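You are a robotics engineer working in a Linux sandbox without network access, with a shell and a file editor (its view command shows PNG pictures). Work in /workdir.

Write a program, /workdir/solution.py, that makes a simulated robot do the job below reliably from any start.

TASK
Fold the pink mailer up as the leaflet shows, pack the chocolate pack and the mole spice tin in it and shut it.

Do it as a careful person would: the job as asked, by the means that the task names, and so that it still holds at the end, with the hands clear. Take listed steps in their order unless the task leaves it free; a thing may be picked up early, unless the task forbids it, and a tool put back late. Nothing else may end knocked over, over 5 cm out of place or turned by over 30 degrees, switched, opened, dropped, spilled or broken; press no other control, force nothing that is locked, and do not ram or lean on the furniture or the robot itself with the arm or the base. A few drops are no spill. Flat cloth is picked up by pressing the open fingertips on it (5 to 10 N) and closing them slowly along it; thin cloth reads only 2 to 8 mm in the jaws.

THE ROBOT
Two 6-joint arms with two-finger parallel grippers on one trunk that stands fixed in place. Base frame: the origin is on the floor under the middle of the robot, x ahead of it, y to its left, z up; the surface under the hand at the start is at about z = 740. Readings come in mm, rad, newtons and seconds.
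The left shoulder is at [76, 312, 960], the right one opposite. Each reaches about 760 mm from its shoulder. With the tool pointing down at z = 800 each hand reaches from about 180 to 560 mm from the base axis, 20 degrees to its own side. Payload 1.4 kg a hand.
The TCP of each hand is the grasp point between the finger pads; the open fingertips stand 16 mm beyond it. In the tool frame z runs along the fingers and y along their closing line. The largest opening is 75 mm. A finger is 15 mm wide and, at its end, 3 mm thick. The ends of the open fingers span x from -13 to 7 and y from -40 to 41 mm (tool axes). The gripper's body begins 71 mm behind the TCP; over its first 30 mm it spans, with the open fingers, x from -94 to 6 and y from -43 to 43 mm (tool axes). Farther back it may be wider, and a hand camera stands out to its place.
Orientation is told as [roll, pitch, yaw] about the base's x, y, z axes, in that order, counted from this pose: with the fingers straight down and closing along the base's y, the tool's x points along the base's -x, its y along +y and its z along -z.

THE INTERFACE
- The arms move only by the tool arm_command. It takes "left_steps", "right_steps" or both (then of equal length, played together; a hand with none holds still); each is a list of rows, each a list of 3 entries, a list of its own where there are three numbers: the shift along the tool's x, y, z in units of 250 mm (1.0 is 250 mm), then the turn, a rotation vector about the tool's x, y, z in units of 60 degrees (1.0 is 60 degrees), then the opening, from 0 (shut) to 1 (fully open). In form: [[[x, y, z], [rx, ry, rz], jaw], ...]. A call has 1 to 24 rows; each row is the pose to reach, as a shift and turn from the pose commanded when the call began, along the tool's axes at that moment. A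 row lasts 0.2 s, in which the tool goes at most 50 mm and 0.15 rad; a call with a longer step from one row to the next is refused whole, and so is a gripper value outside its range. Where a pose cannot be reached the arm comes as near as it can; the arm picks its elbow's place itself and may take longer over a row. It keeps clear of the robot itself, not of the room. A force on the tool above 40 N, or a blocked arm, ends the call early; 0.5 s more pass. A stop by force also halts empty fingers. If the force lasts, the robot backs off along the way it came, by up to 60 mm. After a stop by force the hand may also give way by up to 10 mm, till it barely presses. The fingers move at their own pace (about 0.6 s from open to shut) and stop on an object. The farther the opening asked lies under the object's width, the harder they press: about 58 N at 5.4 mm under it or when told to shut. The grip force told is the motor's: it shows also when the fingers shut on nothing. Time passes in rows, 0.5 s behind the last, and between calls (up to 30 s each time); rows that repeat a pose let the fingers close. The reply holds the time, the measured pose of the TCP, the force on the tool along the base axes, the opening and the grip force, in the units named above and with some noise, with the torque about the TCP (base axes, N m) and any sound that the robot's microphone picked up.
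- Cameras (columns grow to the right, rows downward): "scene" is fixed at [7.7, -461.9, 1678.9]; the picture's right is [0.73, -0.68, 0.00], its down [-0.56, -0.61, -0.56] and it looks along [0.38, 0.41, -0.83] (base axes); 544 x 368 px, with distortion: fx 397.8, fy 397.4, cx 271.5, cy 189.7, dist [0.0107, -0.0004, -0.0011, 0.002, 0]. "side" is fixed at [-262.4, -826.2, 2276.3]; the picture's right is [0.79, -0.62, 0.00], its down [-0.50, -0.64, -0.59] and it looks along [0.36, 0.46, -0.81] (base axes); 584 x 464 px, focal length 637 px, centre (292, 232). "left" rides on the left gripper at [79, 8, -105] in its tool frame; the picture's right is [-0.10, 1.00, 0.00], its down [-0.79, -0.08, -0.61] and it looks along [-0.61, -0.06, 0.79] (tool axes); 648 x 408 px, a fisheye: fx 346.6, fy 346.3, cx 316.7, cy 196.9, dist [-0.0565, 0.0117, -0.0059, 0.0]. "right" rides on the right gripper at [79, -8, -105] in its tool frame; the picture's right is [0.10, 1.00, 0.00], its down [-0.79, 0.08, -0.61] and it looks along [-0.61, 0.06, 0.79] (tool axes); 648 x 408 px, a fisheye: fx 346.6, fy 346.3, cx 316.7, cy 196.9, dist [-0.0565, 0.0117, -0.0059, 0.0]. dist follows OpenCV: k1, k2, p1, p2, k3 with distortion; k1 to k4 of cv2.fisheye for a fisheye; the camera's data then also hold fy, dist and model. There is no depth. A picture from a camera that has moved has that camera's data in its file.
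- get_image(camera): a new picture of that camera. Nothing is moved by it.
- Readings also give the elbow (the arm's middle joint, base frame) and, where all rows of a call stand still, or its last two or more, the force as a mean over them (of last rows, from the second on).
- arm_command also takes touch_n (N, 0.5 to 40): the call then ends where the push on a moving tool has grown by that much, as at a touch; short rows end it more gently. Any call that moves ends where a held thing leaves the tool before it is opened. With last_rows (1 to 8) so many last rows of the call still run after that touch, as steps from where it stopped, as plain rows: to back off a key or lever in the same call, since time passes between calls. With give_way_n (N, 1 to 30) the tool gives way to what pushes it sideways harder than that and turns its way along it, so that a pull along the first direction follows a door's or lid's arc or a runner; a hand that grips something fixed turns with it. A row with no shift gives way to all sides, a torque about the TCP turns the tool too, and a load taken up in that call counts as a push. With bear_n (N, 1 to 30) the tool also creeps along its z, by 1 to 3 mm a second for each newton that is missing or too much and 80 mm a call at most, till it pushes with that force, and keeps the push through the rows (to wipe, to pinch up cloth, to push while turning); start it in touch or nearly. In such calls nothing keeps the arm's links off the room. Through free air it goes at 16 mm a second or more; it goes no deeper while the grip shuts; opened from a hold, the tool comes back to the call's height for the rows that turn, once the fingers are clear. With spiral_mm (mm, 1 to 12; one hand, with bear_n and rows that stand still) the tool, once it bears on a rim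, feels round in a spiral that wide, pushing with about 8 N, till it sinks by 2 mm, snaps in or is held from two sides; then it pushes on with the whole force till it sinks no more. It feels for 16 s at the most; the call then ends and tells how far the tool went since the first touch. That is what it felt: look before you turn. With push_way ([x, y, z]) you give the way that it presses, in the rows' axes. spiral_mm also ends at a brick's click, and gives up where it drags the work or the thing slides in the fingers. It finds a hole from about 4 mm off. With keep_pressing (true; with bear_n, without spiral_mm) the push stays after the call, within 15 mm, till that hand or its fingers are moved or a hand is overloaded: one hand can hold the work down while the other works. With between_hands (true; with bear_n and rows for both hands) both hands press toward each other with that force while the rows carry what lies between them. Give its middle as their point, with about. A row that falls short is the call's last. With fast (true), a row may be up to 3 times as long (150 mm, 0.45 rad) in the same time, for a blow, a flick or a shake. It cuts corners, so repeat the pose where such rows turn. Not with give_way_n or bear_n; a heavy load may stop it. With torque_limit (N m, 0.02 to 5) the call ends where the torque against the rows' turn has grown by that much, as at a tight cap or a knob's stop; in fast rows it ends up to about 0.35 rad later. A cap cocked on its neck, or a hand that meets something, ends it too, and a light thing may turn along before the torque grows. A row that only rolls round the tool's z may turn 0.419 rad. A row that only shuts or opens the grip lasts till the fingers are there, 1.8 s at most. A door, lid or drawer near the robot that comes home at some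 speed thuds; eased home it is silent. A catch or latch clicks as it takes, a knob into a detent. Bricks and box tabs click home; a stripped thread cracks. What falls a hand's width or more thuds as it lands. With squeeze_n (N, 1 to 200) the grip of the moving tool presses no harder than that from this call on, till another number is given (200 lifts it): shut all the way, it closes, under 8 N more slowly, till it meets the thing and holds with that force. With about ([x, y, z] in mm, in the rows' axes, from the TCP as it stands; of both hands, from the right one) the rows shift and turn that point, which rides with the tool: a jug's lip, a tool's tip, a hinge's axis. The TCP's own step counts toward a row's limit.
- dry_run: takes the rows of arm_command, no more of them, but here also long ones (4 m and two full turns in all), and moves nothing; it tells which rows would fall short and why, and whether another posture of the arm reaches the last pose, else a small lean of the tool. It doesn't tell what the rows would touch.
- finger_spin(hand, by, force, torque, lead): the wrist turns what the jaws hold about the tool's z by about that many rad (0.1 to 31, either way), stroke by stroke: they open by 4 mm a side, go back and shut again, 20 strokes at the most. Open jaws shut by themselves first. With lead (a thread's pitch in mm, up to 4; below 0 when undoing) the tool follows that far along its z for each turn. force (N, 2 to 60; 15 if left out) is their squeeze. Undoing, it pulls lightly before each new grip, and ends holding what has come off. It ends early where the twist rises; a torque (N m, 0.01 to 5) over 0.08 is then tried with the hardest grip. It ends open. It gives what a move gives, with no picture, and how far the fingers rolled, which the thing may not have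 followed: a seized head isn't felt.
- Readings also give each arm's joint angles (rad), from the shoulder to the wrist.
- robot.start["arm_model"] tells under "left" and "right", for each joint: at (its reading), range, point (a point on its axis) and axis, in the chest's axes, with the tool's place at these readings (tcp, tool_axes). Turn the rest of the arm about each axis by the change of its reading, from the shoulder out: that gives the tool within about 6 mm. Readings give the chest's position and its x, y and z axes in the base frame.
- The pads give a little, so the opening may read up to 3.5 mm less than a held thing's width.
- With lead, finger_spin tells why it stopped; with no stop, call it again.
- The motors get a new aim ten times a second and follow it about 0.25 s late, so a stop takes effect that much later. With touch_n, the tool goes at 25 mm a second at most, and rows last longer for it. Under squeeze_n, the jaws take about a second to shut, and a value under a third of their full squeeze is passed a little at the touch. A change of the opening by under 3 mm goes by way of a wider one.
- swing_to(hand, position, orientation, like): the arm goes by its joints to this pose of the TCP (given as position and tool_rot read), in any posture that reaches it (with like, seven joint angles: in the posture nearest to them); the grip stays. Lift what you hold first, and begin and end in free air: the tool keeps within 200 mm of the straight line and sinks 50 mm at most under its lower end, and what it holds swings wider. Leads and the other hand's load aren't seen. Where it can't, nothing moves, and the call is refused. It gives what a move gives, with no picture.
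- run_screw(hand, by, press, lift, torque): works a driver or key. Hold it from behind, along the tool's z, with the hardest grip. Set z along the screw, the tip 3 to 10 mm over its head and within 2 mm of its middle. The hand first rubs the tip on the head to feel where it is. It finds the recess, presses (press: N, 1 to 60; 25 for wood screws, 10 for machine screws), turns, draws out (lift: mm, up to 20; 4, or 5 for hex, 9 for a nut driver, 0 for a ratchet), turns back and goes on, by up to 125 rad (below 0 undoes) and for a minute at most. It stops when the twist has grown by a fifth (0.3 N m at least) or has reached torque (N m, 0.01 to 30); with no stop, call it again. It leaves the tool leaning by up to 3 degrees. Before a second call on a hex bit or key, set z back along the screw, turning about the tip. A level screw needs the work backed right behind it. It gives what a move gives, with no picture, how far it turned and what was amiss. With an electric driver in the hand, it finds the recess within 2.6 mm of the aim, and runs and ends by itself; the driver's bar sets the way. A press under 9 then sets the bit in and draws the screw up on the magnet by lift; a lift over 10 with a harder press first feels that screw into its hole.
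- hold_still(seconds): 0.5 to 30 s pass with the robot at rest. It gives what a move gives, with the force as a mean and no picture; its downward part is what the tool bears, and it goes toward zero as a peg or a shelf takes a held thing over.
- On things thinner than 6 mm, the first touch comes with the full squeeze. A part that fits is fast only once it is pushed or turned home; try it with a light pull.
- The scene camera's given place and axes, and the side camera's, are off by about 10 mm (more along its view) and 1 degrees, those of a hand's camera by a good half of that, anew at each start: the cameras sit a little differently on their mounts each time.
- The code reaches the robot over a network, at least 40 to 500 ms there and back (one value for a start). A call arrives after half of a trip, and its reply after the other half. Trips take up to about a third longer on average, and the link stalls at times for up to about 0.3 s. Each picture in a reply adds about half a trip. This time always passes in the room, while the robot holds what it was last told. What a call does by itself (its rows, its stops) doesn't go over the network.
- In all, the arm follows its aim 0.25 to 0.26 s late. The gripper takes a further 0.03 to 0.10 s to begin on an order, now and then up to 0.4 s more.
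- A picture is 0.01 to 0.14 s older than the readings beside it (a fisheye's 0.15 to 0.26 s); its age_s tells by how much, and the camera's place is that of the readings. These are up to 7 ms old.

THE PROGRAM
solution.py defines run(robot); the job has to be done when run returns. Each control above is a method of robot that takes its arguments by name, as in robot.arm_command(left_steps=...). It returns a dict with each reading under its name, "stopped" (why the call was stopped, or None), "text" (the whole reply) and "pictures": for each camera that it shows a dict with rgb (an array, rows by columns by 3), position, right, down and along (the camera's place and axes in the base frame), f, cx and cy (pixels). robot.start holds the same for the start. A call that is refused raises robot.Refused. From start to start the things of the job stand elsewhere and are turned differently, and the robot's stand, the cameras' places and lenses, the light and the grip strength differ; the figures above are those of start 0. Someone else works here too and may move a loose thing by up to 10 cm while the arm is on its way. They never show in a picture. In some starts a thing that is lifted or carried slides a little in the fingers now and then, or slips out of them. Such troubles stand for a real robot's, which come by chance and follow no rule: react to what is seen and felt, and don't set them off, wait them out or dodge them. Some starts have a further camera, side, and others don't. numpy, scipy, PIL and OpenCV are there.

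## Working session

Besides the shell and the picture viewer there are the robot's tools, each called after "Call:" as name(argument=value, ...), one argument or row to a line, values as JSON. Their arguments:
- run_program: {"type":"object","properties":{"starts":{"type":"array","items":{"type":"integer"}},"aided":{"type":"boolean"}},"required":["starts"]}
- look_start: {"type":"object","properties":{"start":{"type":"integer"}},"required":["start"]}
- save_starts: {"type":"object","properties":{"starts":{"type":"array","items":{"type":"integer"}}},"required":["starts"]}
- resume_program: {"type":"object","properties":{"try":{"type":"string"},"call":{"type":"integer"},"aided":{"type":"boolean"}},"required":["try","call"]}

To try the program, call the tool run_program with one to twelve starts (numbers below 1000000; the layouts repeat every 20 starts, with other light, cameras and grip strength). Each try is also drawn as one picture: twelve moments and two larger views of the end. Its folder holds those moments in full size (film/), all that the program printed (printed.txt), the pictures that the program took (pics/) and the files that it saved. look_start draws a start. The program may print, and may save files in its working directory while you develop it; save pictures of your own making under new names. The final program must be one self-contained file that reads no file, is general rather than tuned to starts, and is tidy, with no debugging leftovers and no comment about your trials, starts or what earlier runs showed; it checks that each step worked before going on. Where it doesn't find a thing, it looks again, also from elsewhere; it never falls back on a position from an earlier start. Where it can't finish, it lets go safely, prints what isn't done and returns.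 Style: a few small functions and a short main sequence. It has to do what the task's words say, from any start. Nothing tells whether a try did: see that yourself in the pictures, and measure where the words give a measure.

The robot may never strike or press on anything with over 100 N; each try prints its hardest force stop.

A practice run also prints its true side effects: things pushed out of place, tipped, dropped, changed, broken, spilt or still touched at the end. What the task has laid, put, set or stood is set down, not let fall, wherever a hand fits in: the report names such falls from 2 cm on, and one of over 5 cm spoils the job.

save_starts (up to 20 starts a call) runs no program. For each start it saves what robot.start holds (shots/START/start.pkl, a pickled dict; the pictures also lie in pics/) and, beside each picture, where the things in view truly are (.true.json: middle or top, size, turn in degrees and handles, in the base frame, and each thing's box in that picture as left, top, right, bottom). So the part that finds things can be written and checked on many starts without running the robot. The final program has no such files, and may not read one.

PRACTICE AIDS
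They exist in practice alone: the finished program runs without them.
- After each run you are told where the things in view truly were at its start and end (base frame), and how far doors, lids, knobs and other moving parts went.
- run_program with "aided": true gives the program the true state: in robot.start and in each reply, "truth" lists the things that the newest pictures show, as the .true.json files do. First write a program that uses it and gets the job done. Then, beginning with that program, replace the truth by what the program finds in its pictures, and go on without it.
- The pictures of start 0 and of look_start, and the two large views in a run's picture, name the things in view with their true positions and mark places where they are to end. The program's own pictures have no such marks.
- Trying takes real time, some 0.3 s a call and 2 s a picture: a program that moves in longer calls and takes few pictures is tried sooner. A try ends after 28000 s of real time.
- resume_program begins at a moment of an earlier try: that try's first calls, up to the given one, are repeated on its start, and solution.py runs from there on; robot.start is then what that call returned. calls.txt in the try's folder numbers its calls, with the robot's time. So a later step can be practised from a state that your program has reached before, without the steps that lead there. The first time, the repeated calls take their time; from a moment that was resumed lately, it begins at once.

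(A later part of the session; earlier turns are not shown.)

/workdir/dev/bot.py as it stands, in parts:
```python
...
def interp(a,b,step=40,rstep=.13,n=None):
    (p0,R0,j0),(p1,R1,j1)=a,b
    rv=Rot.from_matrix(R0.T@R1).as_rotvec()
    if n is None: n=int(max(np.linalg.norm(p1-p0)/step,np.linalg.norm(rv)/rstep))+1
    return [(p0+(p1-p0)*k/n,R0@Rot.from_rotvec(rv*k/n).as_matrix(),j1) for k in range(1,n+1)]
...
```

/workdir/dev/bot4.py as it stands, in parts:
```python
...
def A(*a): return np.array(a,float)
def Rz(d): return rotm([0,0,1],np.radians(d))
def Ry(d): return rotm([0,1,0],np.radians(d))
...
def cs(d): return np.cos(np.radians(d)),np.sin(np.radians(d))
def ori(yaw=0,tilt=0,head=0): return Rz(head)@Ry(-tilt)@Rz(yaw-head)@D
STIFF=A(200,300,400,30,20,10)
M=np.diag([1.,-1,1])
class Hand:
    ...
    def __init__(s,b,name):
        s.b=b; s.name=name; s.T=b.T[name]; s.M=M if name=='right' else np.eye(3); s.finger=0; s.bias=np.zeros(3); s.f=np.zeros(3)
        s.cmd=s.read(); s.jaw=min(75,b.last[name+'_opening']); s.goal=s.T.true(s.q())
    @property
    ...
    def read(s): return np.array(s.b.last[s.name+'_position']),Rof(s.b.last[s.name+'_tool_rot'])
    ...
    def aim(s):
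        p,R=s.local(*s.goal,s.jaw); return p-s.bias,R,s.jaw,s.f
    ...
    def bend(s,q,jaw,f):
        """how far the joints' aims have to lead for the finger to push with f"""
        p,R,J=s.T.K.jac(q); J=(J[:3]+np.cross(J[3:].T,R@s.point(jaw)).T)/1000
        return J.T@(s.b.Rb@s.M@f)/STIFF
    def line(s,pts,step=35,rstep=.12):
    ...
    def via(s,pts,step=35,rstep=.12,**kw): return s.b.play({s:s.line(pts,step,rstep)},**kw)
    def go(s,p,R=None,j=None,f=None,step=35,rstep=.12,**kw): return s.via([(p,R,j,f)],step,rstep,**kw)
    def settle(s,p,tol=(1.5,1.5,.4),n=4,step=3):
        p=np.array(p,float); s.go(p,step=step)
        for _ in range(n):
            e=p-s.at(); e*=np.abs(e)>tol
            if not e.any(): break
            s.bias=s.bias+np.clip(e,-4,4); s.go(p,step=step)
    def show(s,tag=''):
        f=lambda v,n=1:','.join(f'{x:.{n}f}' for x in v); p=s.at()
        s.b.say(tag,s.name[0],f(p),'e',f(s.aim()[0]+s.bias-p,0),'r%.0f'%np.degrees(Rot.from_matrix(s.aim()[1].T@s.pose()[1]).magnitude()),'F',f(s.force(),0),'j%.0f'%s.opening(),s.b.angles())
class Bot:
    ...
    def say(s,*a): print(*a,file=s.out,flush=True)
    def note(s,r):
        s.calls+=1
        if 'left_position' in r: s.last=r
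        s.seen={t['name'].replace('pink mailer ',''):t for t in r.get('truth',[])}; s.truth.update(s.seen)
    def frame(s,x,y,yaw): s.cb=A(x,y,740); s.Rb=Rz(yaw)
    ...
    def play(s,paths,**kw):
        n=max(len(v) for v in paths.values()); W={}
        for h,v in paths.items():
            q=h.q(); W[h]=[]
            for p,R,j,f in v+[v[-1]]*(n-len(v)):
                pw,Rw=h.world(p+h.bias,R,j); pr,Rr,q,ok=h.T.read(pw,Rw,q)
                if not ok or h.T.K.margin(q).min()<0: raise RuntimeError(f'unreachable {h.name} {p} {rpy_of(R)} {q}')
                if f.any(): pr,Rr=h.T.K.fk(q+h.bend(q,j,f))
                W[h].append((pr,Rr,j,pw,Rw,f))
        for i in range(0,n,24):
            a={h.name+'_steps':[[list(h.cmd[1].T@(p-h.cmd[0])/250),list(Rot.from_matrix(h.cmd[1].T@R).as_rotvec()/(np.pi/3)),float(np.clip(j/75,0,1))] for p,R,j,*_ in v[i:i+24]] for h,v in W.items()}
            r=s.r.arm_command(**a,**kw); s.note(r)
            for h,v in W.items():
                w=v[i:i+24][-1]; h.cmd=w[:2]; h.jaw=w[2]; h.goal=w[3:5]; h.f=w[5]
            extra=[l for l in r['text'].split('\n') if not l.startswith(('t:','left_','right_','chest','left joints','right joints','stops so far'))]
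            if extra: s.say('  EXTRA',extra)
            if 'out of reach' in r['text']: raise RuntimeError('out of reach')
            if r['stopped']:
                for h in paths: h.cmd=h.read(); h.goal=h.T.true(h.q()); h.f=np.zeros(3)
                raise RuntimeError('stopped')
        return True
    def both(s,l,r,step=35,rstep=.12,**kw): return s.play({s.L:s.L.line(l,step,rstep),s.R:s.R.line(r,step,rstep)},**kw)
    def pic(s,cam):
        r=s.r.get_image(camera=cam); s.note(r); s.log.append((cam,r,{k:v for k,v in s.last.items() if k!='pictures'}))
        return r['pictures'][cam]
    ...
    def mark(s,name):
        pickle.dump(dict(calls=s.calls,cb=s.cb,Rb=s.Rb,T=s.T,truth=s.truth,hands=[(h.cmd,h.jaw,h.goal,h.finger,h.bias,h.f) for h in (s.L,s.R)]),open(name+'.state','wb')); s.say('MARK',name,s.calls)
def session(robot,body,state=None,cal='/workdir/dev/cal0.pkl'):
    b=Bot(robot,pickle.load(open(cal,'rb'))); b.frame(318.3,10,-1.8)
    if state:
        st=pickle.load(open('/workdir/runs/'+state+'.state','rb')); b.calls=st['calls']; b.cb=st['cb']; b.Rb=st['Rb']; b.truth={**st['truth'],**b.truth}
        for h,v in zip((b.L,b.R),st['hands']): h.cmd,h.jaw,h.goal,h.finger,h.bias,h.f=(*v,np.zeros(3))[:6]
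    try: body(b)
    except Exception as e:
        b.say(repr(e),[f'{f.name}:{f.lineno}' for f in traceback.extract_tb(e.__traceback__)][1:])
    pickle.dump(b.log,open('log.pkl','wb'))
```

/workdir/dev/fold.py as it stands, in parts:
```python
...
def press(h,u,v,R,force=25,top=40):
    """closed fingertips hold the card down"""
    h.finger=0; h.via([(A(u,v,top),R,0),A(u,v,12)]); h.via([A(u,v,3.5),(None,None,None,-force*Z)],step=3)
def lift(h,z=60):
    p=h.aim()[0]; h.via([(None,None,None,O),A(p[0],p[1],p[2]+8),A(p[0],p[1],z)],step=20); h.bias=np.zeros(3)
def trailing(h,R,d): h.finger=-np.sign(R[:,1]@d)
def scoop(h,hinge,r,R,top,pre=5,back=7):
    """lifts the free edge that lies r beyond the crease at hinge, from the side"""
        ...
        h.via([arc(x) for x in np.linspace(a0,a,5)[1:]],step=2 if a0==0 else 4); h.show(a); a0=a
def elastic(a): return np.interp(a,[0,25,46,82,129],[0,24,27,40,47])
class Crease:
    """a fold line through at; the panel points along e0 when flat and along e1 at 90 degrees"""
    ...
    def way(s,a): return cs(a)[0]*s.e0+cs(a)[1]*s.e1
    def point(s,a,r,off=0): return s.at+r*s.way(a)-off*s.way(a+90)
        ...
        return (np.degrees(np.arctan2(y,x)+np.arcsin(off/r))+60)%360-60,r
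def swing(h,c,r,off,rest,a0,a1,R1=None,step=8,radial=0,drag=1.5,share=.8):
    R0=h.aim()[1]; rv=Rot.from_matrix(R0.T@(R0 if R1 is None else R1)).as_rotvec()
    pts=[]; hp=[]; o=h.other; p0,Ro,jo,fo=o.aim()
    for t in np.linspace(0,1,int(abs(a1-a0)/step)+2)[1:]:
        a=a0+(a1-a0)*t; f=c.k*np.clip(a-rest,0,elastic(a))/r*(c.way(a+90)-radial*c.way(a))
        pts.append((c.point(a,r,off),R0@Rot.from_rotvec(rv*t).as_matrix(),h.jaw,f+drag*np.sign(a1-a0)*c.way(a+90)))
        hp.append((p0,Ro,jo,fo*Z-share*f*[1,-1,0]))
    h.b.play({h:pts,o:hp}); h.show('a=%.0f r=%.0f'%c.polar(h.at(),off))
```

```bash
cd /workdir; cat >> dev/fold.py <<'E'

def rod(hd,ln): return Rz(hd+90)@ori(0,ln,-90)
def dwell(b,t): b.note(b.r.hold_still(seconds=t))
def reframe(b,x,y,yaw):
    """changes the box frame; the hands' aims stay where they are in the room"""
    old=b.Rb; b.frame(x,y,yaw)
    for h in (b.L,b.R): h.f=h.M@b.Rb.T@old@h.M@h.f
def truth_frame(b):
    m=b.truth['pink mailer']; reframe(b,*m['centre'][:2],m['yaw']+90); b.say('frame',m['centre'],m['yaw']+90)
def drag(b,x,y,yaw,N=7,v=122):
    """both hands press on the side panels and slide the blank to a new place"""
    R=ori(-90,30,-90); hs=(b.L,b.R)
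    for h in hs: h.finger=0
    b.both(*[[(A(0,v+15,70),R,0,O),A(0,v,12)]]*2); b.both(*[[A(0,v,3.5),(None,None,None,-N*Z)]]*2,step=3)
    d=b.Rb.T@(A(x,y,740)-b.cb); turn=yaw-np.degrees(np.arctan2(b.Rb[1,0],b.Rb[0,0]))
    n=int((np.linalg.norm(d)+abs(turn)*2.2)/10)+2; paths={}
    for h in hs:
        at=lambda t:h.M@(d*t+Rz(turn*t)@h.M@A(0,v,3.5)); way=lambda t:(at(t+.01)-at(t))/(1e-6+np.linalg.norm(at(t+.01)-at(t)))
        paths[h]=[(at(t),h.M@Rz(turn*t)@h.M@R,0,-N*Z+(.55*N+1)*way(t)) for t in np.linspace(0,1,n+1)]
    b.play(paths); [h.show('drag') for h in hs]
    reframe(b,x,y,yaw); b.both(*[[(None,None,None,O),A(0,v,12),A(0,v+15,70)]]*2,step=20)
E
cat > solution.py <<'E'
import sys; sys.path.insert(0,'/workdir/dev')
from fold import *
def body(b):
    L,R=b.L,b.R
    c=Crease((51.5,68,1.5),U,Z,12)
    swing(L,c,85,6,72,72,144,rod(-100,66),radial=.3,step=10); dwell(b,6); L.show('top')
    swing(L,c,88,6,130,144,66,rod(-95,70),step=12)
    L.via([(A(110,160,110),rod(-80,70),0,O),A(60,220,110)]); lift(R,40); R.via([(A(-20,110,70),ori(-90,30,-90))]); truth_frame(b)
    drag(b,435,0,0); truth_frame(b); b.mark('back3')
    press(R,18,-10,ori(-90,35,-90),25,top=50); R.show('hold')
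    scoop(L,A(-78,85,1.5),47,Rz(-8)@ori(0,60,-90),42)
    L.via([(A(-78,150,30),None,None,O)],step=10); L.show('ear'); b.mark('fear')
    Rs=rod(-62,66); p=A(-97,72,3.2)
    L.via([(p+75*V+8*Z,Rs,75)],step=10); L.settle(p+70*V+.3*Z,tol=(2,2,.5)); L.via([p+25*V],step=8); L.go(p,step=4); L.show('in')
    c=Crease((-51.5,72,1.5),-U,Z,12)
    swing(L,c,46,2,0,4,35,step=4,radial=.3)
    swing(L,c,50,3,0,35,65,step=6,radial=.5); b.pic('scene'); b.mark('f65')
def run(robot): session(robot,body,'033_start0/back2')
E
```

```text
(no output)
```

Call:
resume_program(
  try="033_start0",
  call=35,
  aided=true,
)

```text
start 0: the program ran to its end; ended at 144 s after 27 calls; force stops 0; side effects: gift box is still touched; gift box front is still touched; gift box left front ear is still touched; picture: runs/037_start0/film.png
truly, at the start (base frame, mm): pink mailer middle [318.0, 10.0, 741.0], turned -92.0 degrees; chocolate pack middle [591.0, 195.0, 750.0], turned -7.0 degrees; pink mailer inside top [322.0, 10.0, 743.0], turned -92.0 degrees; mole spice tin middle [509.0, -191.0, 750.0], turned -144.0 degrees; masa trough middle [531.0, -632.0, 752.0], turned -82.0 degrees; pink mailer left inner wall middle [323.0, 199.0, 741.0], turned to -0.0 degrees (shut 90.0, open 0.0); pink mailer right inner wall middle [313.0, -179.0, 741.0], turned to -0.0 degrees (shut 90.0, open 0.0); crank grip middle [705.0, -535.0, 767.0], turned -90.0 degrees; pink mailer left wall top middle [323.0, 165.0, 741.0], turned to -0.0 degrees (shut 90.0, open 0.0); pink mailer right wall top middle [314.0, -145.0, 741.0], turned to -0.0 degrees (shut 90.0, open 0.0); pink mailer left outer wall middle [322.0, 130.0, 741.0], turned to -0.0 degrees (shut 90.0, open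 0.0)
truly, at the end (base frame, mm): pink mailer middle [432.0, 3.0, 741.0], turned -94.0 degrees; chocolate pack middle [604.0, 139.0, 750.0], turned 10.0 degrees; pink mailer inside top [436.0, 2.0, 743.0], turned -94.0 degrees; mole spice tin middle [509.0, -191.0, 750.0], turned -144.0 degrees; pink mailer back wall middle [492.0, -1.0, 772.0], turned to 73.4 degrees (shut 90.0, open 0.0); pink mailer left front ear middle [380.0, 112.0, 772.0], turned to 19.4 degrees (shut 90.0, open 0.0); pink mailer front wall middle [366.0, 7.0, 769.0], turned to 61.7 degrees (shut 90.0, open 0.0); pink mailer left outer wall middle [440.0, 122.0, 742.0], turned to 0.7 degrees (shut 90.0, open 0.0); pink mailer left back ear middle [500.0, 106.0, 770.0], turned to -1.6 degrees (shut 90.0, open 0.0); pink mailer lid middle [516.0, -3.0, 850.0], turned to -0.0 degrees (shut 90.0, open 0.0); pink mailer right back ear middle [486.0, -109.0, 770.0], turned to -4.0 degrees (shut 90.0, open 0.0); pink mailer left wall top middle [442.0, 157.0, 742.0], turned to 0.8 degrees (shut 90.0, open 0.0); pink mailer right outer wall middle [424.0, -117.0, 742.0], turned to 0.9 degrees (shut 90.0, open 0.0); pink mailer right front ear middle [360.0, -100.0, 768.0], turned to 1.2 degrees (shut 90.0, open 0.0); pink mailer left lid wing middle [518.0, 97.0, 851.0], turned to 9.5 degrees (shut 90.0, open 0.0); pink mailer left inner wall middle [444.0, 191.0, 743.0], turned to -0.0 degrees (shut 90.0, open 0.0)
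truly, parts that move: pink mailer left inner wall turns from 90 (shut) to 0 (open) degrees: -0 at the start, -0 to -0 on the way, -0 at the end; pink mailer right inner wall turns from 90 (shut) to 0 (open) degrees: -0 at the start, -0 to -0 on the way, -0 at the end; pink mailer left wall top turns from 90 (shut) to 0 (open) degrees: -0 at the start, -0 to 0.9 on the way, 0.8 at the end; pink mailer right wall top turns from 90 (shut) to 0 (open) degrees: -0 at the start, -0 to 0.4 on the way, 0.4 at the end; pink mailer left outer wall turns from 90 (shut) to 0 (open) degrees: -0 at the start, -0 to 0.7 on the way, 0.7 at the end; pink mailer left lid wing turns from 90 (shut) to 0 (open) degrees: 9.6 at the start, 9.5 to 9.6 on the way, 9.5 at the end; pink mailer front wall turns from 90 (shut) to 0 (open) degrees: 0.5 at the start, 0 to 61.7 on the way, 61.7 at the end; pink mailer left back ear turns from 90 (shut) to 0 (open) degrees: -1.6 at the start, -16.9 to -1.6 on the way, -1.6 at the end
```

```bash
cd /workdir; d=$(ls -d runs/* | tail -1); echo $d; cat $d/out.txt
```

```text
runs/037_start0
a=142 r=78 l -5.6,68.3,54.3 e -8,-0,2 r3 F 6,3,7 j0 BW=141 LBE=-13 LLW=10 LWT=1 lid=1 RFE=1 box=1,-6,1/-9/t0
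top l -6.1,68.3,53.7 e -8,-0,3 r3 F 5,4,7 j0 BW=142 LBE=-17 lid=-1 box=0,-6,1/-9/t0
a=65 r=87 l 94.4,69.5,77.8 e -2,-2,2 r1 F -7,-1,2 j0 BW=83 LBE=-2 lid=1
frame [381.0, -6.0, 741.0] -9.0
drag l 34.8,137.9,4.1 e -2,-3,-1 r1 F -5,0,6 j0 RBE=-4 box=46,13,1/-2/t0
drag r 67.6,108.9,4.3 e 4,-3,-1 r1 F -6,1,4 j0 
frame [429.0, 0.0, 741.0] -2.0
MARK back3 45
hold r 12.6,-6.7,-2.0 e 5,-3,5 r2 F -3,3,27 j0 BW=74 lid=0 box=0,0,1/-2/t0
down l -77.7,139.1,3.2 e -0,-2,-1 r0 F 1,1,-0 j75 BW=73
poke l -78.2,129.9,1.5 e 0,-5,-1 r1 F 5,9,4 j75 
15 l -78.4,130.3,6.2 e 0,-7,7 r2 F 1,6,-2 j75 LFE=5
42 l -78.2,122.2,26.7 e 0,-9,5 r3 F 4,8,1 j75 LFE=32
ear l -78.7,148.1,28.3 e 1,0,1 r1 F -3,-1,2 j75 LFE=10
MARK fear 54
in l -96.6,75.8,-0.2 e -0,-3,2 r1 F -2,7,5 j75 FW=8 LFE=19
a=25 r=41 l -89.5,78.6,17.0 e -1,-6,8 r3 F -4,1,-12 j75 FW=20 LFE=25 ROW=1 box=1,0,4/-2/t2
a=62 r=35 l -70.0,83.4,30.6 e -5,-11,13 r5 F -5,-1,-8 j75 FW=62 LFE=20 LOW=1 box=3,2,1/-4/t0
MARK f65 62
```

```bash
cd /workdir; ls runs/037_start0/film runs/037_start0/pics; python3 -c "
from PIL import Image
im=Image.open('runs/037_start0/film.png'); print(im.size)"
```

```text
runs/037_start0/film:
00_76s.png
01_86s.png
02_94s.png
03_101s.png
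04_108s.png
05_117s.png
06_117s.png
07_125s.png
08_131s.png
09_139s.png
10_144s.png
11_144s.png

runs/037_start0/pics:
053_left.json
053_left.png
088_scene.json
088_scene.png
(1280, 1000)
```

View /workdir/runs/037_start0/film.png

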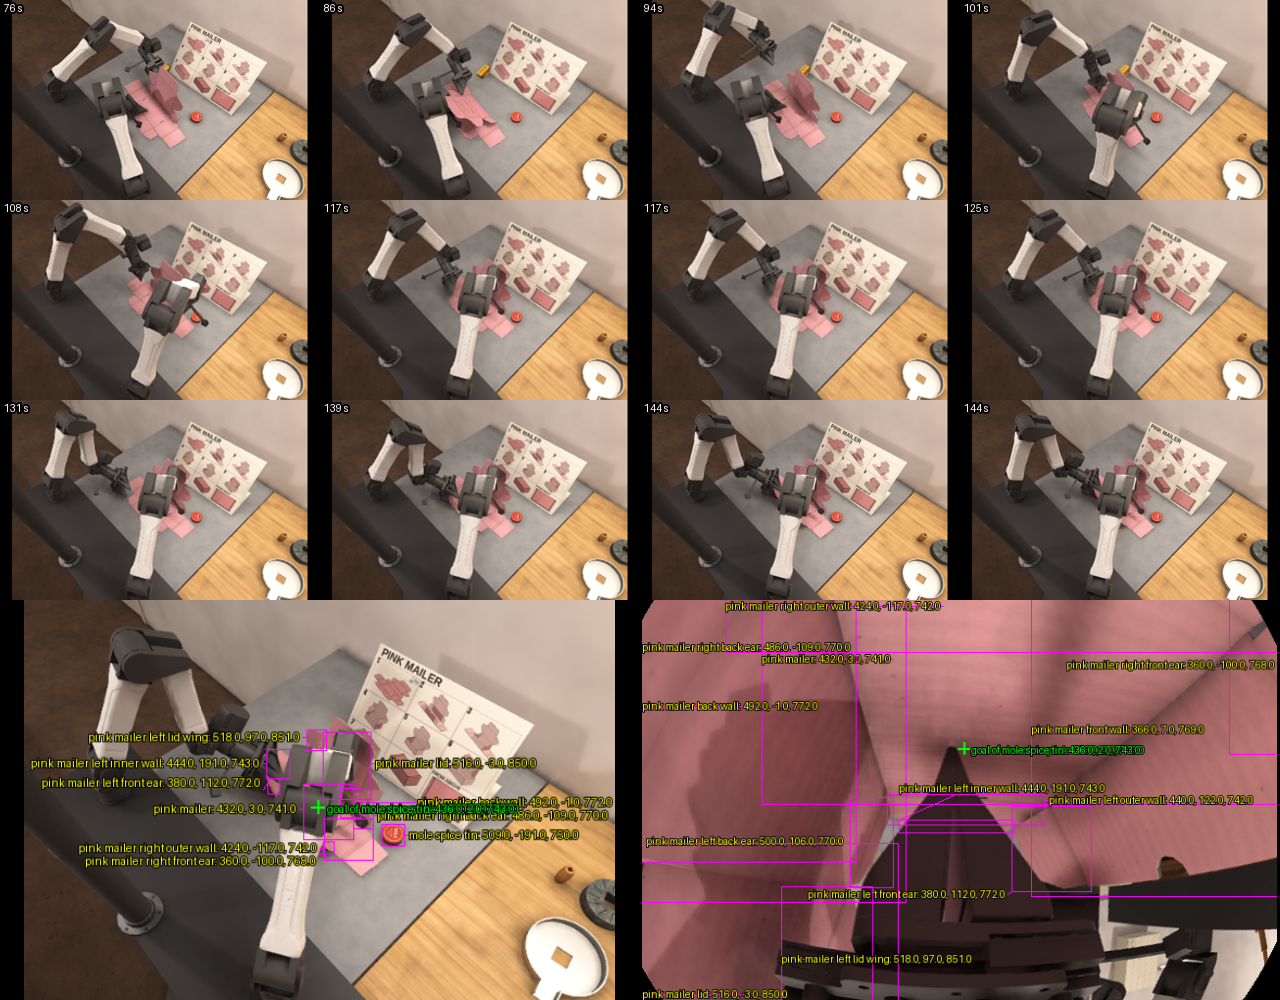

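```bash
cd /workdir; python3 - <<'E'
s=open('dev/bot4.py').read()
s=s.replace("s.bias=np.zeros(3); s.f=np.zeros(3)\n        s.cmd","s.bias=np.zeros(3); s.f=np.zeros(3); s.dq=np.zeros(6); s.dq0=np.zeros(6)\n        s.cmd")
s=s.replace("            for p,R,j,f in v+[v[-1]]*(n-len(v)):","            for i,(p,R,j,f) in enumerate(v+[v[-1]]*(n-len(v))):")
s=s.replace("                if f.any(): pr,Rr=h.T.K.fk(q+h.bend(q,j,f))","                pr,Rr=h.T.K.fk(q+h.bend(q,j,f)+h.dq0+(h.dq-h.dq0)*min(1,(i+1)/min(n,3)))")
s=s.replace("        for i in range(0,n,24):","            h.dq0=h.dq.copy()\n        for i in range(0,n,24):")
s=s.replace("    def show(s,tag=''):","""    def trim(s,gain=.7,most=A(12,12,9,3,3,1.5)):
        \"\"\"leans the joints' aims against whatever keeps them from their goal\"\"\"
        q=s.q(); s.dq=np.clip(s.dq+gain*(s.T.read(*s.goal,q)[2]-q),-most/STIFF,most/STIFF)
    def relax(s): s.dq=np.zeros(6)
    def show(s,tag=''):""")
s=s.replace("h.finger,h.bias,h.f) for h","h.finger,h.bias,h.f,h.dq) for h")
s=s.replace("h.cmd,h.jaw,h.goal,h.finger,h.bias,h.f=(*v,np.zeros(3))[:6]","h.cmd,h.jaw,h.goal,h.finger,h.bias,h.f,h.dq=(*v,np.zeros(6))[:7]; h.dq0=h.dq.copy()")
open('dev/bot4.py','w').write(s)
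s=open('dev/fold.py').read()
s=s.replace("def swing(h,c,r,off,rest,a0,a1,R1=None,step=8,radial=0,drag=1.5,share=.8):","def swing(h,c,r,off,rest,a0,a1,R1=None,step=8,radial=0,drag=1.5,share=.8,chunk=0,jaw=None):")
s=s.replace("as_matrix(),h.jaw,f+drag","as_matrix(),h.jaw if jaw is None else h.jaw+(jaw-h.jaw)*t,f+drag")
s=s.replace("    h.b.play({h:pts,o:hp}); h.show('a=","    for i in range(0,len(pts),chunk or 99):\n        h.b.play({h:pts[i:i+(chunk or 99)],o:hp[i:i+(chunk or 99)]})\n        if chunk: h.trim()\n    h.show('a=")
s=s.replace("def elastic(a): return np.interp(a,[0,25,46,82,129],[0,24,27,40,47])","def elastic(a): return np.interp(a,[0,25,46,82,129],[0,24,29,45,58])")
open('dev/fold.py','w').write(s)
E
cat > solution.py <<'E'
import sys; sys.path.insert(0,'/workdir/dev')
from fold import *
def body(b):
    L,R=b.L,b.R
    Rs=rod(-62,66); p=A(-99,70,3.2)
    L.via([(p+75*V+8*Z,Rs,75)],step=10); L.settle(p+70*V+.3*Z,tol=(2,2,.5)); L.via([p+25*V],step=8); L.go(p,step=4); L.show('in')
    c=Crease((-51.5,70,1.5),-U,Z,13); a0=4
    for a1,r,off,rad,Rr,j in ((25,48,2,.3,None,75),(50,50,3,.6,None,75),(75,50,5,.6,rod(-60,64),55),(100,50,7,.4,rod(-58,58),35),(125,50,6,.2,rod(-56,52),20),(148,50,4,0,rod(-55,50),10)):
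        swing(L,c,r,off,0,a0,a1,Rr,step=5,radial=rad,chunk=3,jaw=j); a0=a1
    R.show(); b.say(L.dq*STIFF); dwell(b,5); b.pic('left')
    L.relax(); swing(L,c,50,8,150,148,70,rod(-60,60),step=10); dwell(b,1); L.show('off'); b.mark('front')
def run(robot): session(robot,body,'037_start0/fear')
E
```

```text
(no output)
```

Call:
resume_program(
  try="037_start0",
  call=54,
  aided=true,
)

```text
start 0: the program ran to its end; ended at 169 s after 21 calls; force stops 0; side effects: gift box is still touched; picture: runs/038_start0/film.png
truly, at the start (base frame, mm): pink mailer middle [318.0, 10.0, 741.0], turned -92.0 degrees; chocolate pack middle [591.0, 195.0, 750.0], turned -7.0 degrees; pink mailer inside top [322.0, 10.0, 743.0], turned -92.0 degrees; mole spice tin middle [509.0, -191.0, 750.0], turned -144.0 degrees; masa trough middle [531.0, -632.0, 752.0], turned -82.0 degrees; pink mailer left inner wall middle [323.0, 199.0, 741.0], turned to -0.0 degrees (shut 90.0, open 0.0); pink mailer right inner wall middle [313.0, -179.0, 741.0], turned to -0.0 degrees (shut 90.0, open 0.0); crank grip middle [705.0, -535.0, 767.0], turned -90.0 degrees; pink mailer left wall top middle [323.0, 165.0, 741.0], turned to -0.0 degrees (shut 90.0, open 0.0); pink mailer right wall top middle [314.0, -145.0, 741.0], turned to -0.0 degrees (shut 90.0, open 0.0); pink mailer left outer wall middle [322.0, 130.0, 741.0], turned to -0.0 degrees (shut 90.0, open 0.0)
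truly, at the end (base frame, mm): pink mailer middle [430.0, 1.0, 741.0], turned -92.0 degrees; chocolate pack middle [604.0, 139.0, 750.0], turned 10.0 degrees; pink mailer inside top [434.0, 1.0, 743.0], turned -92.0 degrees; mole spice tin middle [509.0, -191.0, 750.0], turned -144.0 degrees; pink mailer back wall middle [491.0, -2.0, 772.0], turned to 73.2 degrees (shut 90.0, open 0.0); pink mailer left front ear middle [381.0, 110.0, 772.0], turned to 2.1 degrees (shut 90.0, open 0.0); pink mailer front wall middle [376.0, 3.0, 773.0], turned to 85.1 degrees (shut 90.0, open 0.0); pink mailer left outer wall middle [435.0, 121.0, 742.0], turned to 0.1 degrees (shut 90.0, open 0.0); pink mailer left back ear middle [495.0, 106.0, 770.0], turned to -1.6 degrees (shut 90.0, open 0.0); pink mailer lid middle [514.0, -3.0, 850.0], turned to -0.1 degrees (shut 90.0, open 0.0); pink mailer right back ear middle [487.0, -109.0, 770.0], turned to -4.0 degrees (shut 90.0, open 0.0); pink mailer left wall top middle [436.0, 155.0, 742.0], turned to 1.0 degrees (shut 90.0, open 0.0); pink mailer right outer wall middle [425.0, -119.0, 741.0], turned to 0.0 degrees (shut 90.0, open 0.0); pink mailer right front ear middle [368.0, -104.0, 771.0], turned to -8.4 degrees (shut 90.0, open 0.0); pink mailer left lid wing middle [515.0, 97.0, 851.0], turned to 9.5 degrees (shut 90.0, open 0.0); pink mailer left inner wall middle [438.0, 189.0, 742.0], turned to -0.1 degrees (shut 90.0, open 0.0)
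truly, parts that move: pink mailer left inner wall turns from 90 (shut) to 0 (open) degrees: -0 at the start, -0.1 to -0 on the way, -0.1 at the end; pink mailer right inner wall turns from 90 (shut) to 0 (open) degrees: -0 at the start, -0 to -0 on the way, -0 at the end; pink mailer left wall top turns from 90 (shut) to 0 (open) degrees: -0 at the start, -0 to 3.3 on the way, 1 at the end; pink mailer right wall top turns from 90 (shut) to 0 (open) degrees: -0 at the start, -0 to 0.4 on the way, 0.4 at the end; pink mailer left outer wall turns from 90 (shut) to 0 (open) degrees: -0 at the start, -3.3 to 0.2 on the way, 0.1 at the end; pink mailer left lid wing turns from 90 (shut) to 0 (open) degrees: 9.6 at the start, 9.5 to 9.6 on the way, 9.5 at the end; pink mailer front wall turns from 90 (shut) to 0 (open) degrees: 0.5 at the start, 0 to 144.2 on the way, 85.1 at the end; pink mailer left back ear turns from 90 (shut) to 0 (open) degrees: -1.6 at the start, -16.9 to -1.6 on the way, -1.6 at the end
```

```bash
cd /workdir; d=$(ls -d runs/* | tail -1); echo $d; cat $d/out.txt
```

```text
runs/038_start0
in l -98.8,74.8,0.1 e -0,-4,2 r1 F -1,6,4 j75 BW=73 FW=8 LBE=-2 LFE=20 LLW=10 LWT=1 RBE=-4 RFE=1 box=0,0,1/-2/t0
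a=20 r=45 l -94.3,74.6,14.8 e -1,-4,4 r2 F -5,1,-11 j75 FW=21 LFE=25 box=0,0,3/-2/t1
a=52 r=42 l -79.7,75.2,32.6 e -6,-4,4 r3 F -4,1,-11 j75 FW=58 LFE=24 box=0,0,2/-2/t1
a=80 r=51 l -65.1,70.8,50.7 e -4,0,-3 r2 F -4,1,-7 j56 FW=86 LFE=17 box=0,0,1/-2/t0
a=98 r=53 l -51.3,68.5,54.8 e 2,2,-4 r1 F -6,3,2 j35 FW=100 LFE=14
a=113 r=43 l -40.3,67.0,43.2 e 13,4,2 r3 F -10,2,6 j20 FW=114 LFE=12 LOW=-3 LWT=3 ROW=1 box=1,0,3/-2/t1
a=145 r=42 l -19.2,69.7,28.7 e 8,1,2 r2 F -11,5,13 j10 FW=144 LFE=-17 LOW=0 LWT=1 RFE=-19 ROW=0 box=1,1,1/-2/t0
 r 9.0,-8.0,-3.9 e 9,-2,7 r2 F 0,5,26 j0 
[ 1.42 -0.4  -1.85 -1.18 -0.35  0.27]
a=66 r=51 l -79.3,70.8,44.1 e 3,0,1 r1 F 1,-0,1 j10 FW=85 LFE=2 RFE=-8
off l -79.4,70.8,44.0 e 3,0,1 r1 F -0,-1,1 j10 
MARK front 75
```

```bash
cd /workdir
cat >> dev/fold.py <<'E'
def fold_ear(h,s,top=142,z=15,r=34):
    """s=-1: the front ear, s=1: the back one"""
    c=Crease((s*52.5,85,z),V,-s*U,3.6); h.finger=0
    R0,R1=(rod(-72,55),rod(-72,52)) if s<0 else (rod(-95,55),rod(-62,55))
    p=c.point(0,r,0)+s*28*U
    h.via([(p+45*V+30*Z,R0,0,O),p]); h.show('ear')
    swing(h,c,r,11 if s<0 else 7,0,-20,50,step=10,chunk=4)
    swing(h,c,r,4,0,50,100,Rz(10*(s>0))@R0 if s>0 else R0,step=10,chunk=3)
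    swing(h,c,r,5,0,100,top,R1,step=7,chunk=2); dwell(h.b,4); h.show('top')
    h.relax(); swing(h,c,r,6,150,top,80,step=20); h.via([(h.aim()[0]+45*V+20*Z,None,None,O)]); h.show('off')
E
cat > solution.py <<'E'
import sys; sys.path.insert(0,'/workdir/dev')
from fold import *
def body(b):
    L,R=b.L,b.R
    L.via([(A(-90,160,60),None,0,O)]); lift(R,30); dwell(b,1); L.show('free'); truth_frame(b)
    press(R,0,0,ori(-90,30,-90),20,top=30); R.show('hold')
    fold_ear(L,-1); b.pic('left')
    L.go(A(30,190,50),rod(-85,55)); fold_ear(L,1); b.pic('left'); b.mark('lears')
def run(robot): session(robot,body,'038_start0/front')
E
```

```text
(no output)
```

Call:
resume_program(
  try="038_start0",
  call=75,
  aided=true,
)

```text
start 0: the program ran to its end; ended at 226 s after 32 calls; force stops 0; side effects: gift box is still touched; picture: runs/039_start0/film.png
truly, at the start (base frame, mm): pink mailer middle [318.0, 10.0, 741.0], turned -92.0 degrees; chocolate pack middle [591.0, 195.0, 750.0], turned -7.0 degrees; pink mailer inside top [322.0, 10.0, 743.0], turned -92.0 degrees; mole spice tin middle [509.0, -191.0, 750.0], turned -144.0 degrees; masa trough middle [531.0, -632.0, 752.0], turned -82.0 degrees; pink mailer left inner wall middle [323.0, 199.0, 741.0], turned to -0.0 degrees (shut 90.0, open 0.0); pink mailer right inner wall middle [313.0, -179.0, 741.0], turned to -0.0 degrees (shut 90.0, open 0.0); crank grip middle [705.0, -535.0, 767.0], turned -90.0 degrees; pink mailer left wall top middle [323.0, 165.0, 741.0], turned to -0.0 degrees (shut 90.0, open 0.0); pink mailer right wall top middle [314.0, -145.0, 741.0], turned to -0.0 degrees (shut 90.0, open 0.0); pink mailer left outer wall middle [322.0, 130.0, 741.0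], turned to -0.0 degrees (shut 90.0, open 0.0)
truly, at the end (base frame, mm): pink mailer middle [430.0, 2.0, 741.0], turned -92.0 degrees; chocolate pack middle [604.0, 139.0, 750.0], turned 10.0 degrees; pink mailer inside top [434.0, 1.0, 743.0], turned -92.0 degrees; mole spice tin middle [509.0, -191.0, 750.0], turned -144.0 degrees; pink mailer left wall top middle [437.0, 156.0, 742.0], turned to 0.9 degrees (shut 90.0, open 0.0); pink mailer left inner wall middle [438.0, 190.0, 742.0], turned to -0.1 degrees (shut 90.0, open 0.0); pink mailer left outer wall middle [435.0, 122.0, 742.0], turned to 0.1 degrees (shut 90.0, open 0.0); pink mailer front wall middle [373.0, 4.0, 772.0], turned to 79.7 degrees (shut 90.0, open 0.0); pink mailer back wall middle [493.0, -1.0, 771.0], turned to 69.4 degrees (shut 90.0, open 0.0); pink mailer left back ear middle [475.0, 89.0, 777.0], turned to 79.0 degrees (shut 90.0, open 0.0); pink mailer left front ear middle [399.0, 91.0, 775.0], turned to 81.6 degrees (shut 90.0, open 0.0); pink mailer left lid wing middle [522.0, 98.0, 848.0], turned to 9.4 degrees (shut 90.0, open 0.0); pink mailer right outer wall middle [425.0, -118.0, 742.0], turned to 0.0 degrees (shut 90.0, open 0.0); pink mailer right front ear middle [366.0, -103.0, 770.0], turned to -8.3 degrees (shut 90.0, open 0.0); pink mailer right back ear middle [489.0, -108.0, 769.0], turned to -4.0 degrees (shut 90.0, open 0.0); pink mailer lid middle [521.0, -2.0, 847.0], turned to -0.1 degrees (shut 90.0, open 0.0)
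truly, parts that move: pink mailer left inner wall turns from 90 (shut) to 0 (open) degrees: -0 at the start, -0.1 to -0 on the way, -0.1 at the end; pink mailer right inner wall turns from 90 (shut) to 0 (open) degrees: -0 at the start, -0 to -0 on the way, -0 at the end; pink mailer left wall top turns from 90 (shut) to 0 (open) degrees: -0 at the start, -0 to 3.3 on the way, 0.9 at the end; pink mailer right wall top turns from 90 (shut) to 0 (open) degrees: -0 at the start, -0 to 0.4 on the way, 0.4 at the end; pink mailer left outer wall turns from 90 (shut) to 0 (open) degrees: -0 at the start, -3.3 to 0.2 on the way, 0.1 at the end; pink mailer back wall turns from 90 (shut) to 0 (open) degrees: 73.3 at the start, 68.9 to 77.2 on the way, 69.4 at the end; pink mailer left front ear turns from 90 (shut) to 0 (open) degrees: 10.3 at the start, -17.8 to 139.9 on the way, 81.6 at the end; pink mailer front wall turns from 90 (shut) to 0 (open) degrees: 0 at the start, 0 to 144.2 on the way, 79.7 at the end
```

```bash
cd /workdir; d=$(ls -d runs/* | tail -1); echo $d; cat $d/out.txt
```

```text
runs/039_start0
free l -91.6,160.3,58.7 e 2,1,0 r0 F 0,-0,-2 j0 BW=73 FW=85 LBE=-2 LFE=2 LLW=10 LWT=1 RBE=-4 RFE=-8 box=1,1,1/-2/t0
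frame [430.0, 1.0, 741.0] -2.0
hold r -2.4,2.2,0.8 e 2,-2,3 r1 F -0,3,23 j0 box=0,0,1/-2/t0
ear l -81.1,117.8,15.9 e 1,2,-2 r0 F -0,1,2 j0 
a=50 r=35 l -34.0,115.1,16.5 e 1,1,-2 r0 F -4,2,2 j0 FW=86 LFE=41
a=106 r=30 l -22.4,80.4,15.2 e 4,3,-1 r2 F 1,2,2 j0 LFE=101
a=143 r=32 l -29.4,62.5,13.5 e 2,-0,1 r0 F 3,1,-2 j0 FW=80 LFE=139
top l -30.3,62.6,13.4 e 3,-0,1 r1 F 3,1,-1 j0 LFE=140 LLW=9
a=75 r=35 l -20.5,100.0,12.0 e 0,-2,2 r1 F -3,-1,1 j0 LFE=82
off l -21.6,144.2,31.3 e 2,-2,3 r0 F 3,1,-2 j0 
ear l 80.2,119.3,13.7 e 0,1,0 r0 F 5,1,-1 j0 
a=54 r=35 l 28.5,110.7,13.2 e 2,2,1 r1 F 5,2,-2 j0 BW=77 LBE=49
a=102 r=33 l 19.4,82.1,17.6 e -1,2,-3 r1 F 4,2,-3 j0 BW=74 LBE=95
a=142 r=30 l 30.2,64.5,13.4 e -3,-2,1 r0 F -0,0,-2 j0 BW=69 LBE=136
top l 30.5,64.6,13.5 e -3,-2,1 r1 F -1,-0,-2 j0 box=-0,1,1/-2/t0
a=74 r=34 l 22.1,99.8,12.6 e -2,-2,2 r1 F -0,-0,-2 j0 LBE=79
off l 20.6,141.8,33.2 e -1,1,1 r1 F -0,-1,-3 j0 
MARK lears 107
```

```bash
cd /workdir
cat >> dev/fold.py <<'E'
def chain(a,b,r,off=0):
    """the point r along the inner wall, off outside it, with the outer wall at a and both top creases at b together"""
    way=lambda x:cs(x)[0]*V+cs(x)[1]*Z
    return A(0,88.2,1.5)+63.1*way(a)+6.8*way(a+b/2)+r*way(a+b)-off*way(a+b+90)
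def scoop_side(h,u=-25,top=40,pre=4,back=7):
    R=ori(0,60,-90); trailing(h,R,-V); edge=A(u,218.5,0)
    h.via([(edge+back*V+25*Z,R,75),edge+back*V+8*Z]); h.settle(edge+back*V+3.5*Z,tol=(2,1.5,.6)); h.show('down')
    h.via([edge+back*V+1.5*Z,edge+1.5*Z,edge-pre*V+1.5*Z],step=2.5); h.show('poke')
    a0=0
    for a1 in (5,15,top):
        h.via([chain(a,1.1*a,60.4-pre)+u*U for a in np.linspace(a0,a1,6)[1:]],step=3 if a0==0 else 8); h.show(a1); a0=a1
E
cat > solution.py <<'E'
import sys; sys.path.insert(0,'/workdir/dev')
from fold import *
def body(b):
    L,R=b.L,b.R
    c=Crease((51.5,68,1.5),U,Z,12)
    L.via([(A(60,200,110),rod(-85,70),0,O),A(110,170,100),c.point(55,90,6)])
    swing(L,c,90,6,72,55,98,rod(-98,70),radial=.3,step=8); dwell(b,2); swing(L,c,90,6,130,98,60,rod(-90,70),step=12); L.show('nudged')
    L.via([(A(110,170,100),rod(-85,70),0,O),A(40,230,90)])
    lift(R,20); press(R,0,25,ori(-90,25,-90),20,top=20)
    fold_ear(L,-1,153); L.go(A(30,190,50),rod(-85,55)); fold_ear(L,1,157); L.go(A(-10,230,60)); b.mark('lears')
    scoop_side(L); b.pic('left'); dwell(b,2)
    L.via([L.aim()[0]+45*V-15*Z,A(-25,240,50)]); L.show('off'); b.mark('lscoop')
def run(robot): session(robot,body,'039_start0/lears')
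E
```

```text
(no output)
```

Call:
resume_program(
  try="039_start0",
  call=107,
  aided=true,
)

```text
start 0: the program ran to its end; ended at 318 s after 47 calls; force stops 0; side effects: gift box is still touched; picture: runs/040_start0/film.png
truly, at the start (base frame, mm): pink mailer middle [318.0, 10.0, 741.0], turned -92.0 degrees; chocolate pack middle [591.0, 195.0, 750.0], turned -7.0 degrees; pink mailer inside top [322.0, 10.0, 743.0], turned -92.0 degrees; mole spice tin middle [509.0, -191.0, 750.0], turned -144.0 degrees; masa trough middle [531.0, -632.0, 752.0], turned -82.0 degrees; pink mailer left inner wall middle [323.0, 199.0, 741.0], turned to -0.0 degrees (shut 90.0, open 0.0); pink mailer right inner wall middle [313.0, -179.0, 741.0], turned to -0.0 degrees (shut 90.0, open 0.0); crank grip middle [705.0, -535.0, 767.0], turned -90.0 degrees; pink mailer left wall top middle [323.0, 165.0, 741.0], turned to -0.0 degrees (shut 90.0, open 0.0); pink mailer right wall top middle [314.0, -145.0, 741.0], turned to -0.0 degrees (shut 90.0, open 0.0); pink mailer left outer wall middle [322.0, 130.0, 741.0], turned to -0.0 degrees (shut 90.0, open 0.0)
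truly, at the end (base frame, mm): pink mailer middle [429.0, 2.0, 741.0], turned -91.0 degrees; pink mailer inside top [433.0, 2.0, 743.0], turned -91.0 degrees; mole spice tin middle [509.0, -191.0, 750.0], turned -144.0 degrees; pink mailer front wall middle [372.0, 4.0, 772.0], turned to 79.9 degrees (shut 90.0, open 0.0); pink mailer back wall middle [491.0, 1.0, 771.0], turned to 70.8 degrees (shut 90.0, open 0.0); pink mailer left inner wall middle [433.0, 186.0, 770.0], turned to -0.1 degrees (shut 90.0, open 0.0); pink mailer right outer wall middle [426.0, -118.0, 742.0], turned to 0.1 degrees (shut 90.0, open 0.0); pink mailer right front ear middle [366.0, -104.0, 770.0], turned to -8.3 degrees (shut 90.0, open 0.0); pink mailer right back ear middle [489.0, -106.0, 769.0], turned to -3.9 degrees (shut 90.0, open 0.0); pink mailer left wall top middle [432.0, 156.0, 753.0], turned to 19.8 degrees (shut 90.0, open 0.0); pink mailer left back ear middle [471.0, 83.0, 777.0], turned to 98.8 degrees (shut 90.0, open 0.0); pink mailer left front ear middle [396.0, 89.0, 775.0], turned to 87.0 degrees (shut 90.0, open 0.0); pink mailer right wall top middle [425.0, -152.0, 742.0], turned to 0.3 degrees (shut 90.0, open 0.0); pink mailer lid middle [522.0, 0.0, 846.0], turned to -6.3 degrees (shut 90.0, open 0.0); pink mailer left outer wall middle [431.0, 122.0, 747.0], turned to 9.1 degrees (shut 90.0, open 0.0); pink mailer right lid wing middle [520.0, -100.0, 846.0], turned to -0.0 degrees (shut 90.0, open 0.0)
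truly, parts that move: pink mailer left inner wall turns from 90 (shut) to 0 (open) degrees: -0 at the start, -0.1 to 14.5 on the way, -0.1 at the end; pink mailer right inner wall turns from 90 (shut) to 0 (open) degrees: -0 at the start, -0 to -0 on the way, -0 at the end; pink mailer left wall top turns from 90 (shut) to 0 (open) degrees: -0 at the start, -0 to 43.5 on the way, 19.8 at the end; pink mailer right wall top turns from 90 (shut) to 0 (open) degrees: -0 at the start, -0 to 0.4 on the way, 0.3 at the end; pink mailer left outer wall turns from 90 (shut) to 0 (open) degrees: -0 at the start, -0 to 28.5 on the way, 9.1 at the end; pink mailer back wall turns from 90 (shut) to 0 (open) degrees: 73.2 at the start, 68.9 to 92.8 on the way, 70.8 at the end; pink mailer left front ear turns from 90 (shut) to 0 (open) degrees: 2.1 at the start, 2.1 to 146.9 on the way, 87 at the end; pink mailer front wall turns from 90 (shut) to 0 (open) degrees: 85.1 at the start, 79.7 to 86.3 on the way, 79.9 at the end
```

```bash
cd /workdir; d=$(ls -d runs/* | tail -1); echo $d; cat $d/out.txt
```

```text
runs/040_start0
a=92 r=84 l 55.2,69.0,85.4 e -10,-0,5 r4 F 14,3,0 j0 BW=93 FW=80 LBE=79 LFE=82 LLW=10 LWT=1 lid=-18 RBE=-4 RFE=-8 TF=-8 box=-1,1,1/-1/t0
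a=59 r=89 l 102.7,69.8,73.7 e -1,-1,2 r1 F 5,1,-2 j0 BW=82 lid=-6 TF=-1 box=-2,1,1/-1/t0
nudged l 102.7,69.8,73.7 e -1,-1,2 r1 F 5,1,-2 j0 
ear l -80.3,119.3,17.2 e -0,1,-3 r0 F 0,1,3 j0 box=-1,1,1/-1/t0
a=52 r=35 l -32.8,114.5,15.6 e -1,2,-1 r0 F -2,0,3 j0 
a=107 r=28 l -24.8,80.5,14.7 e 6,3,-1 r2 F -2,0,2 j0 LFE=103
a=154 r=32 l -34.4,58.9,11.8 e 2,-1,2 r0 F 3,1,-1 j0 LFE=147
top l -34.6,58.8,12.0 e 2,-1,2 r0 F 3,1,-2 j0 
a=76 r=35 l -20.0,99.0,11.9 e -0,-1,2 r1 F 1,-1,-2 j0 LBE=72 LFE=87
off l -21.9,142.8,31.9 e 2,-0,2 r1 F -0,-1,-3 j0 
ear l 79.8,121.7,12.6 e 1,-2,2 r0 F 9,2,-3 j0 
a=59 r=34 l 27.5,108.2,15.0 e 3,5,-1 r1 F 6,2,-2 j0 
a=103 r=31 l 21.8,82.2,17.7 e -3,2,-4 r1 F 4,1,-3 j0 BW=79 LBE=100
a=159 r=30 l 37.1,58.9,13.5 e -3,-2,1 r1 F -0,1,-4 j0 BW=71 LBE=167
top l 37.2,58.8,13.7 e -3,-2,0 r1 F 1,1,-2 j0 
a=73 r=34 l 21.9,100.5,12.4 e -2,-3,2 r1 F -1,-1,-2 j0 LBE=99
off l 19.7,143.3,33.2 e 0,-1,1 r1 F -0,-0,-3 j0 
MARK lears 142
down l -25.7,226.3,3.0 e 1,0,0 r0 F -0,1,1 j75 
poke l -26.1,218.2,2.4 e 1,-3,-1 r1 F 2,6,3 j75 
5 l -25.7,217.1,15.2 e 1,-3,3 r1 F 0,2,-3 j75 LIW=2 LOW=4 LWT=2
15 l -26.2,207.9,45.5 e 1,-4,4 r1 F 2,5,-1 j75 LIW=10 LOW=10 LWT=11
40 l -25.8,150.1,100.3 e 1,-4,4 r1 F 5,3,-1 j75 LIW=14 LOW=28 LWT=42
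off l -26.7,238.6,50.5 e 2,2,-1 r0 F 4,2,-2 j75 LIW=0 LOW=9 LWT=20
MARK lscoop 154
```

```bash
cd /workdir
cat >> dev/fold.py <<'E'
def roll_side(h,u=-18,r=38,fwd=14):
    b_=h.b; o=h.other; p0,Ro,jo,fo=o.aim()
    Rl=lambda ln:Ry(-fwd)@ori(0,ln,-90)
    h.finger=0; start=chain(6,16,r,6)+u*U
    h.via([(start+55*V+10*Z,Rl(66),0,O),start],step=15); h.show('under')
    trailing(h,Rl(66),V)
    keys=[(6,16,66,0,5,0),(35,35,58,0,4,3),(62,48,48,0,3,5),(78,56,46,66,3,6),(89,70,44,None,3,8),(90,100,35,None,3,10),(90,135,15,None,3,10),(90,165,3,None,2,10)]
    def pt(a,b,ln,j,off,F):
        p=chain(a,b,r,off)+u*U; n=-cs(a+b)[1]*V+cs(a+b)[0]*Z
        return p,Rl(ln),(92-p[1])/cs(ln)[0] if j is None else j,F*n
    for k in keys[1:]:
        pts=h.line([pt(*k)],step=9,rstep=.08)
        for i in range(0,len(pts),3):
            f=pts[i:i+3][-1][3]*(k[1]<110)
            b_.play({h:pts[i:i+3],o:[(p0,Ro,jo,fo*Z-.8*f*[1,-1,0])]}); h.trim()
        h.show(k[:2])
E
cat > solution.py <<'E'
import sys; sys.path.insert(0,'/workdir/dev')
from fold import *
def body(b):
    L,R=b.L,b.R
    roll_side(L); b.pic('left'); b.pic('right'); b.mark('rolled')
def run(robot): session(robot,body,'040_start0/lscoop')
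E
```

```text
(no output)
```

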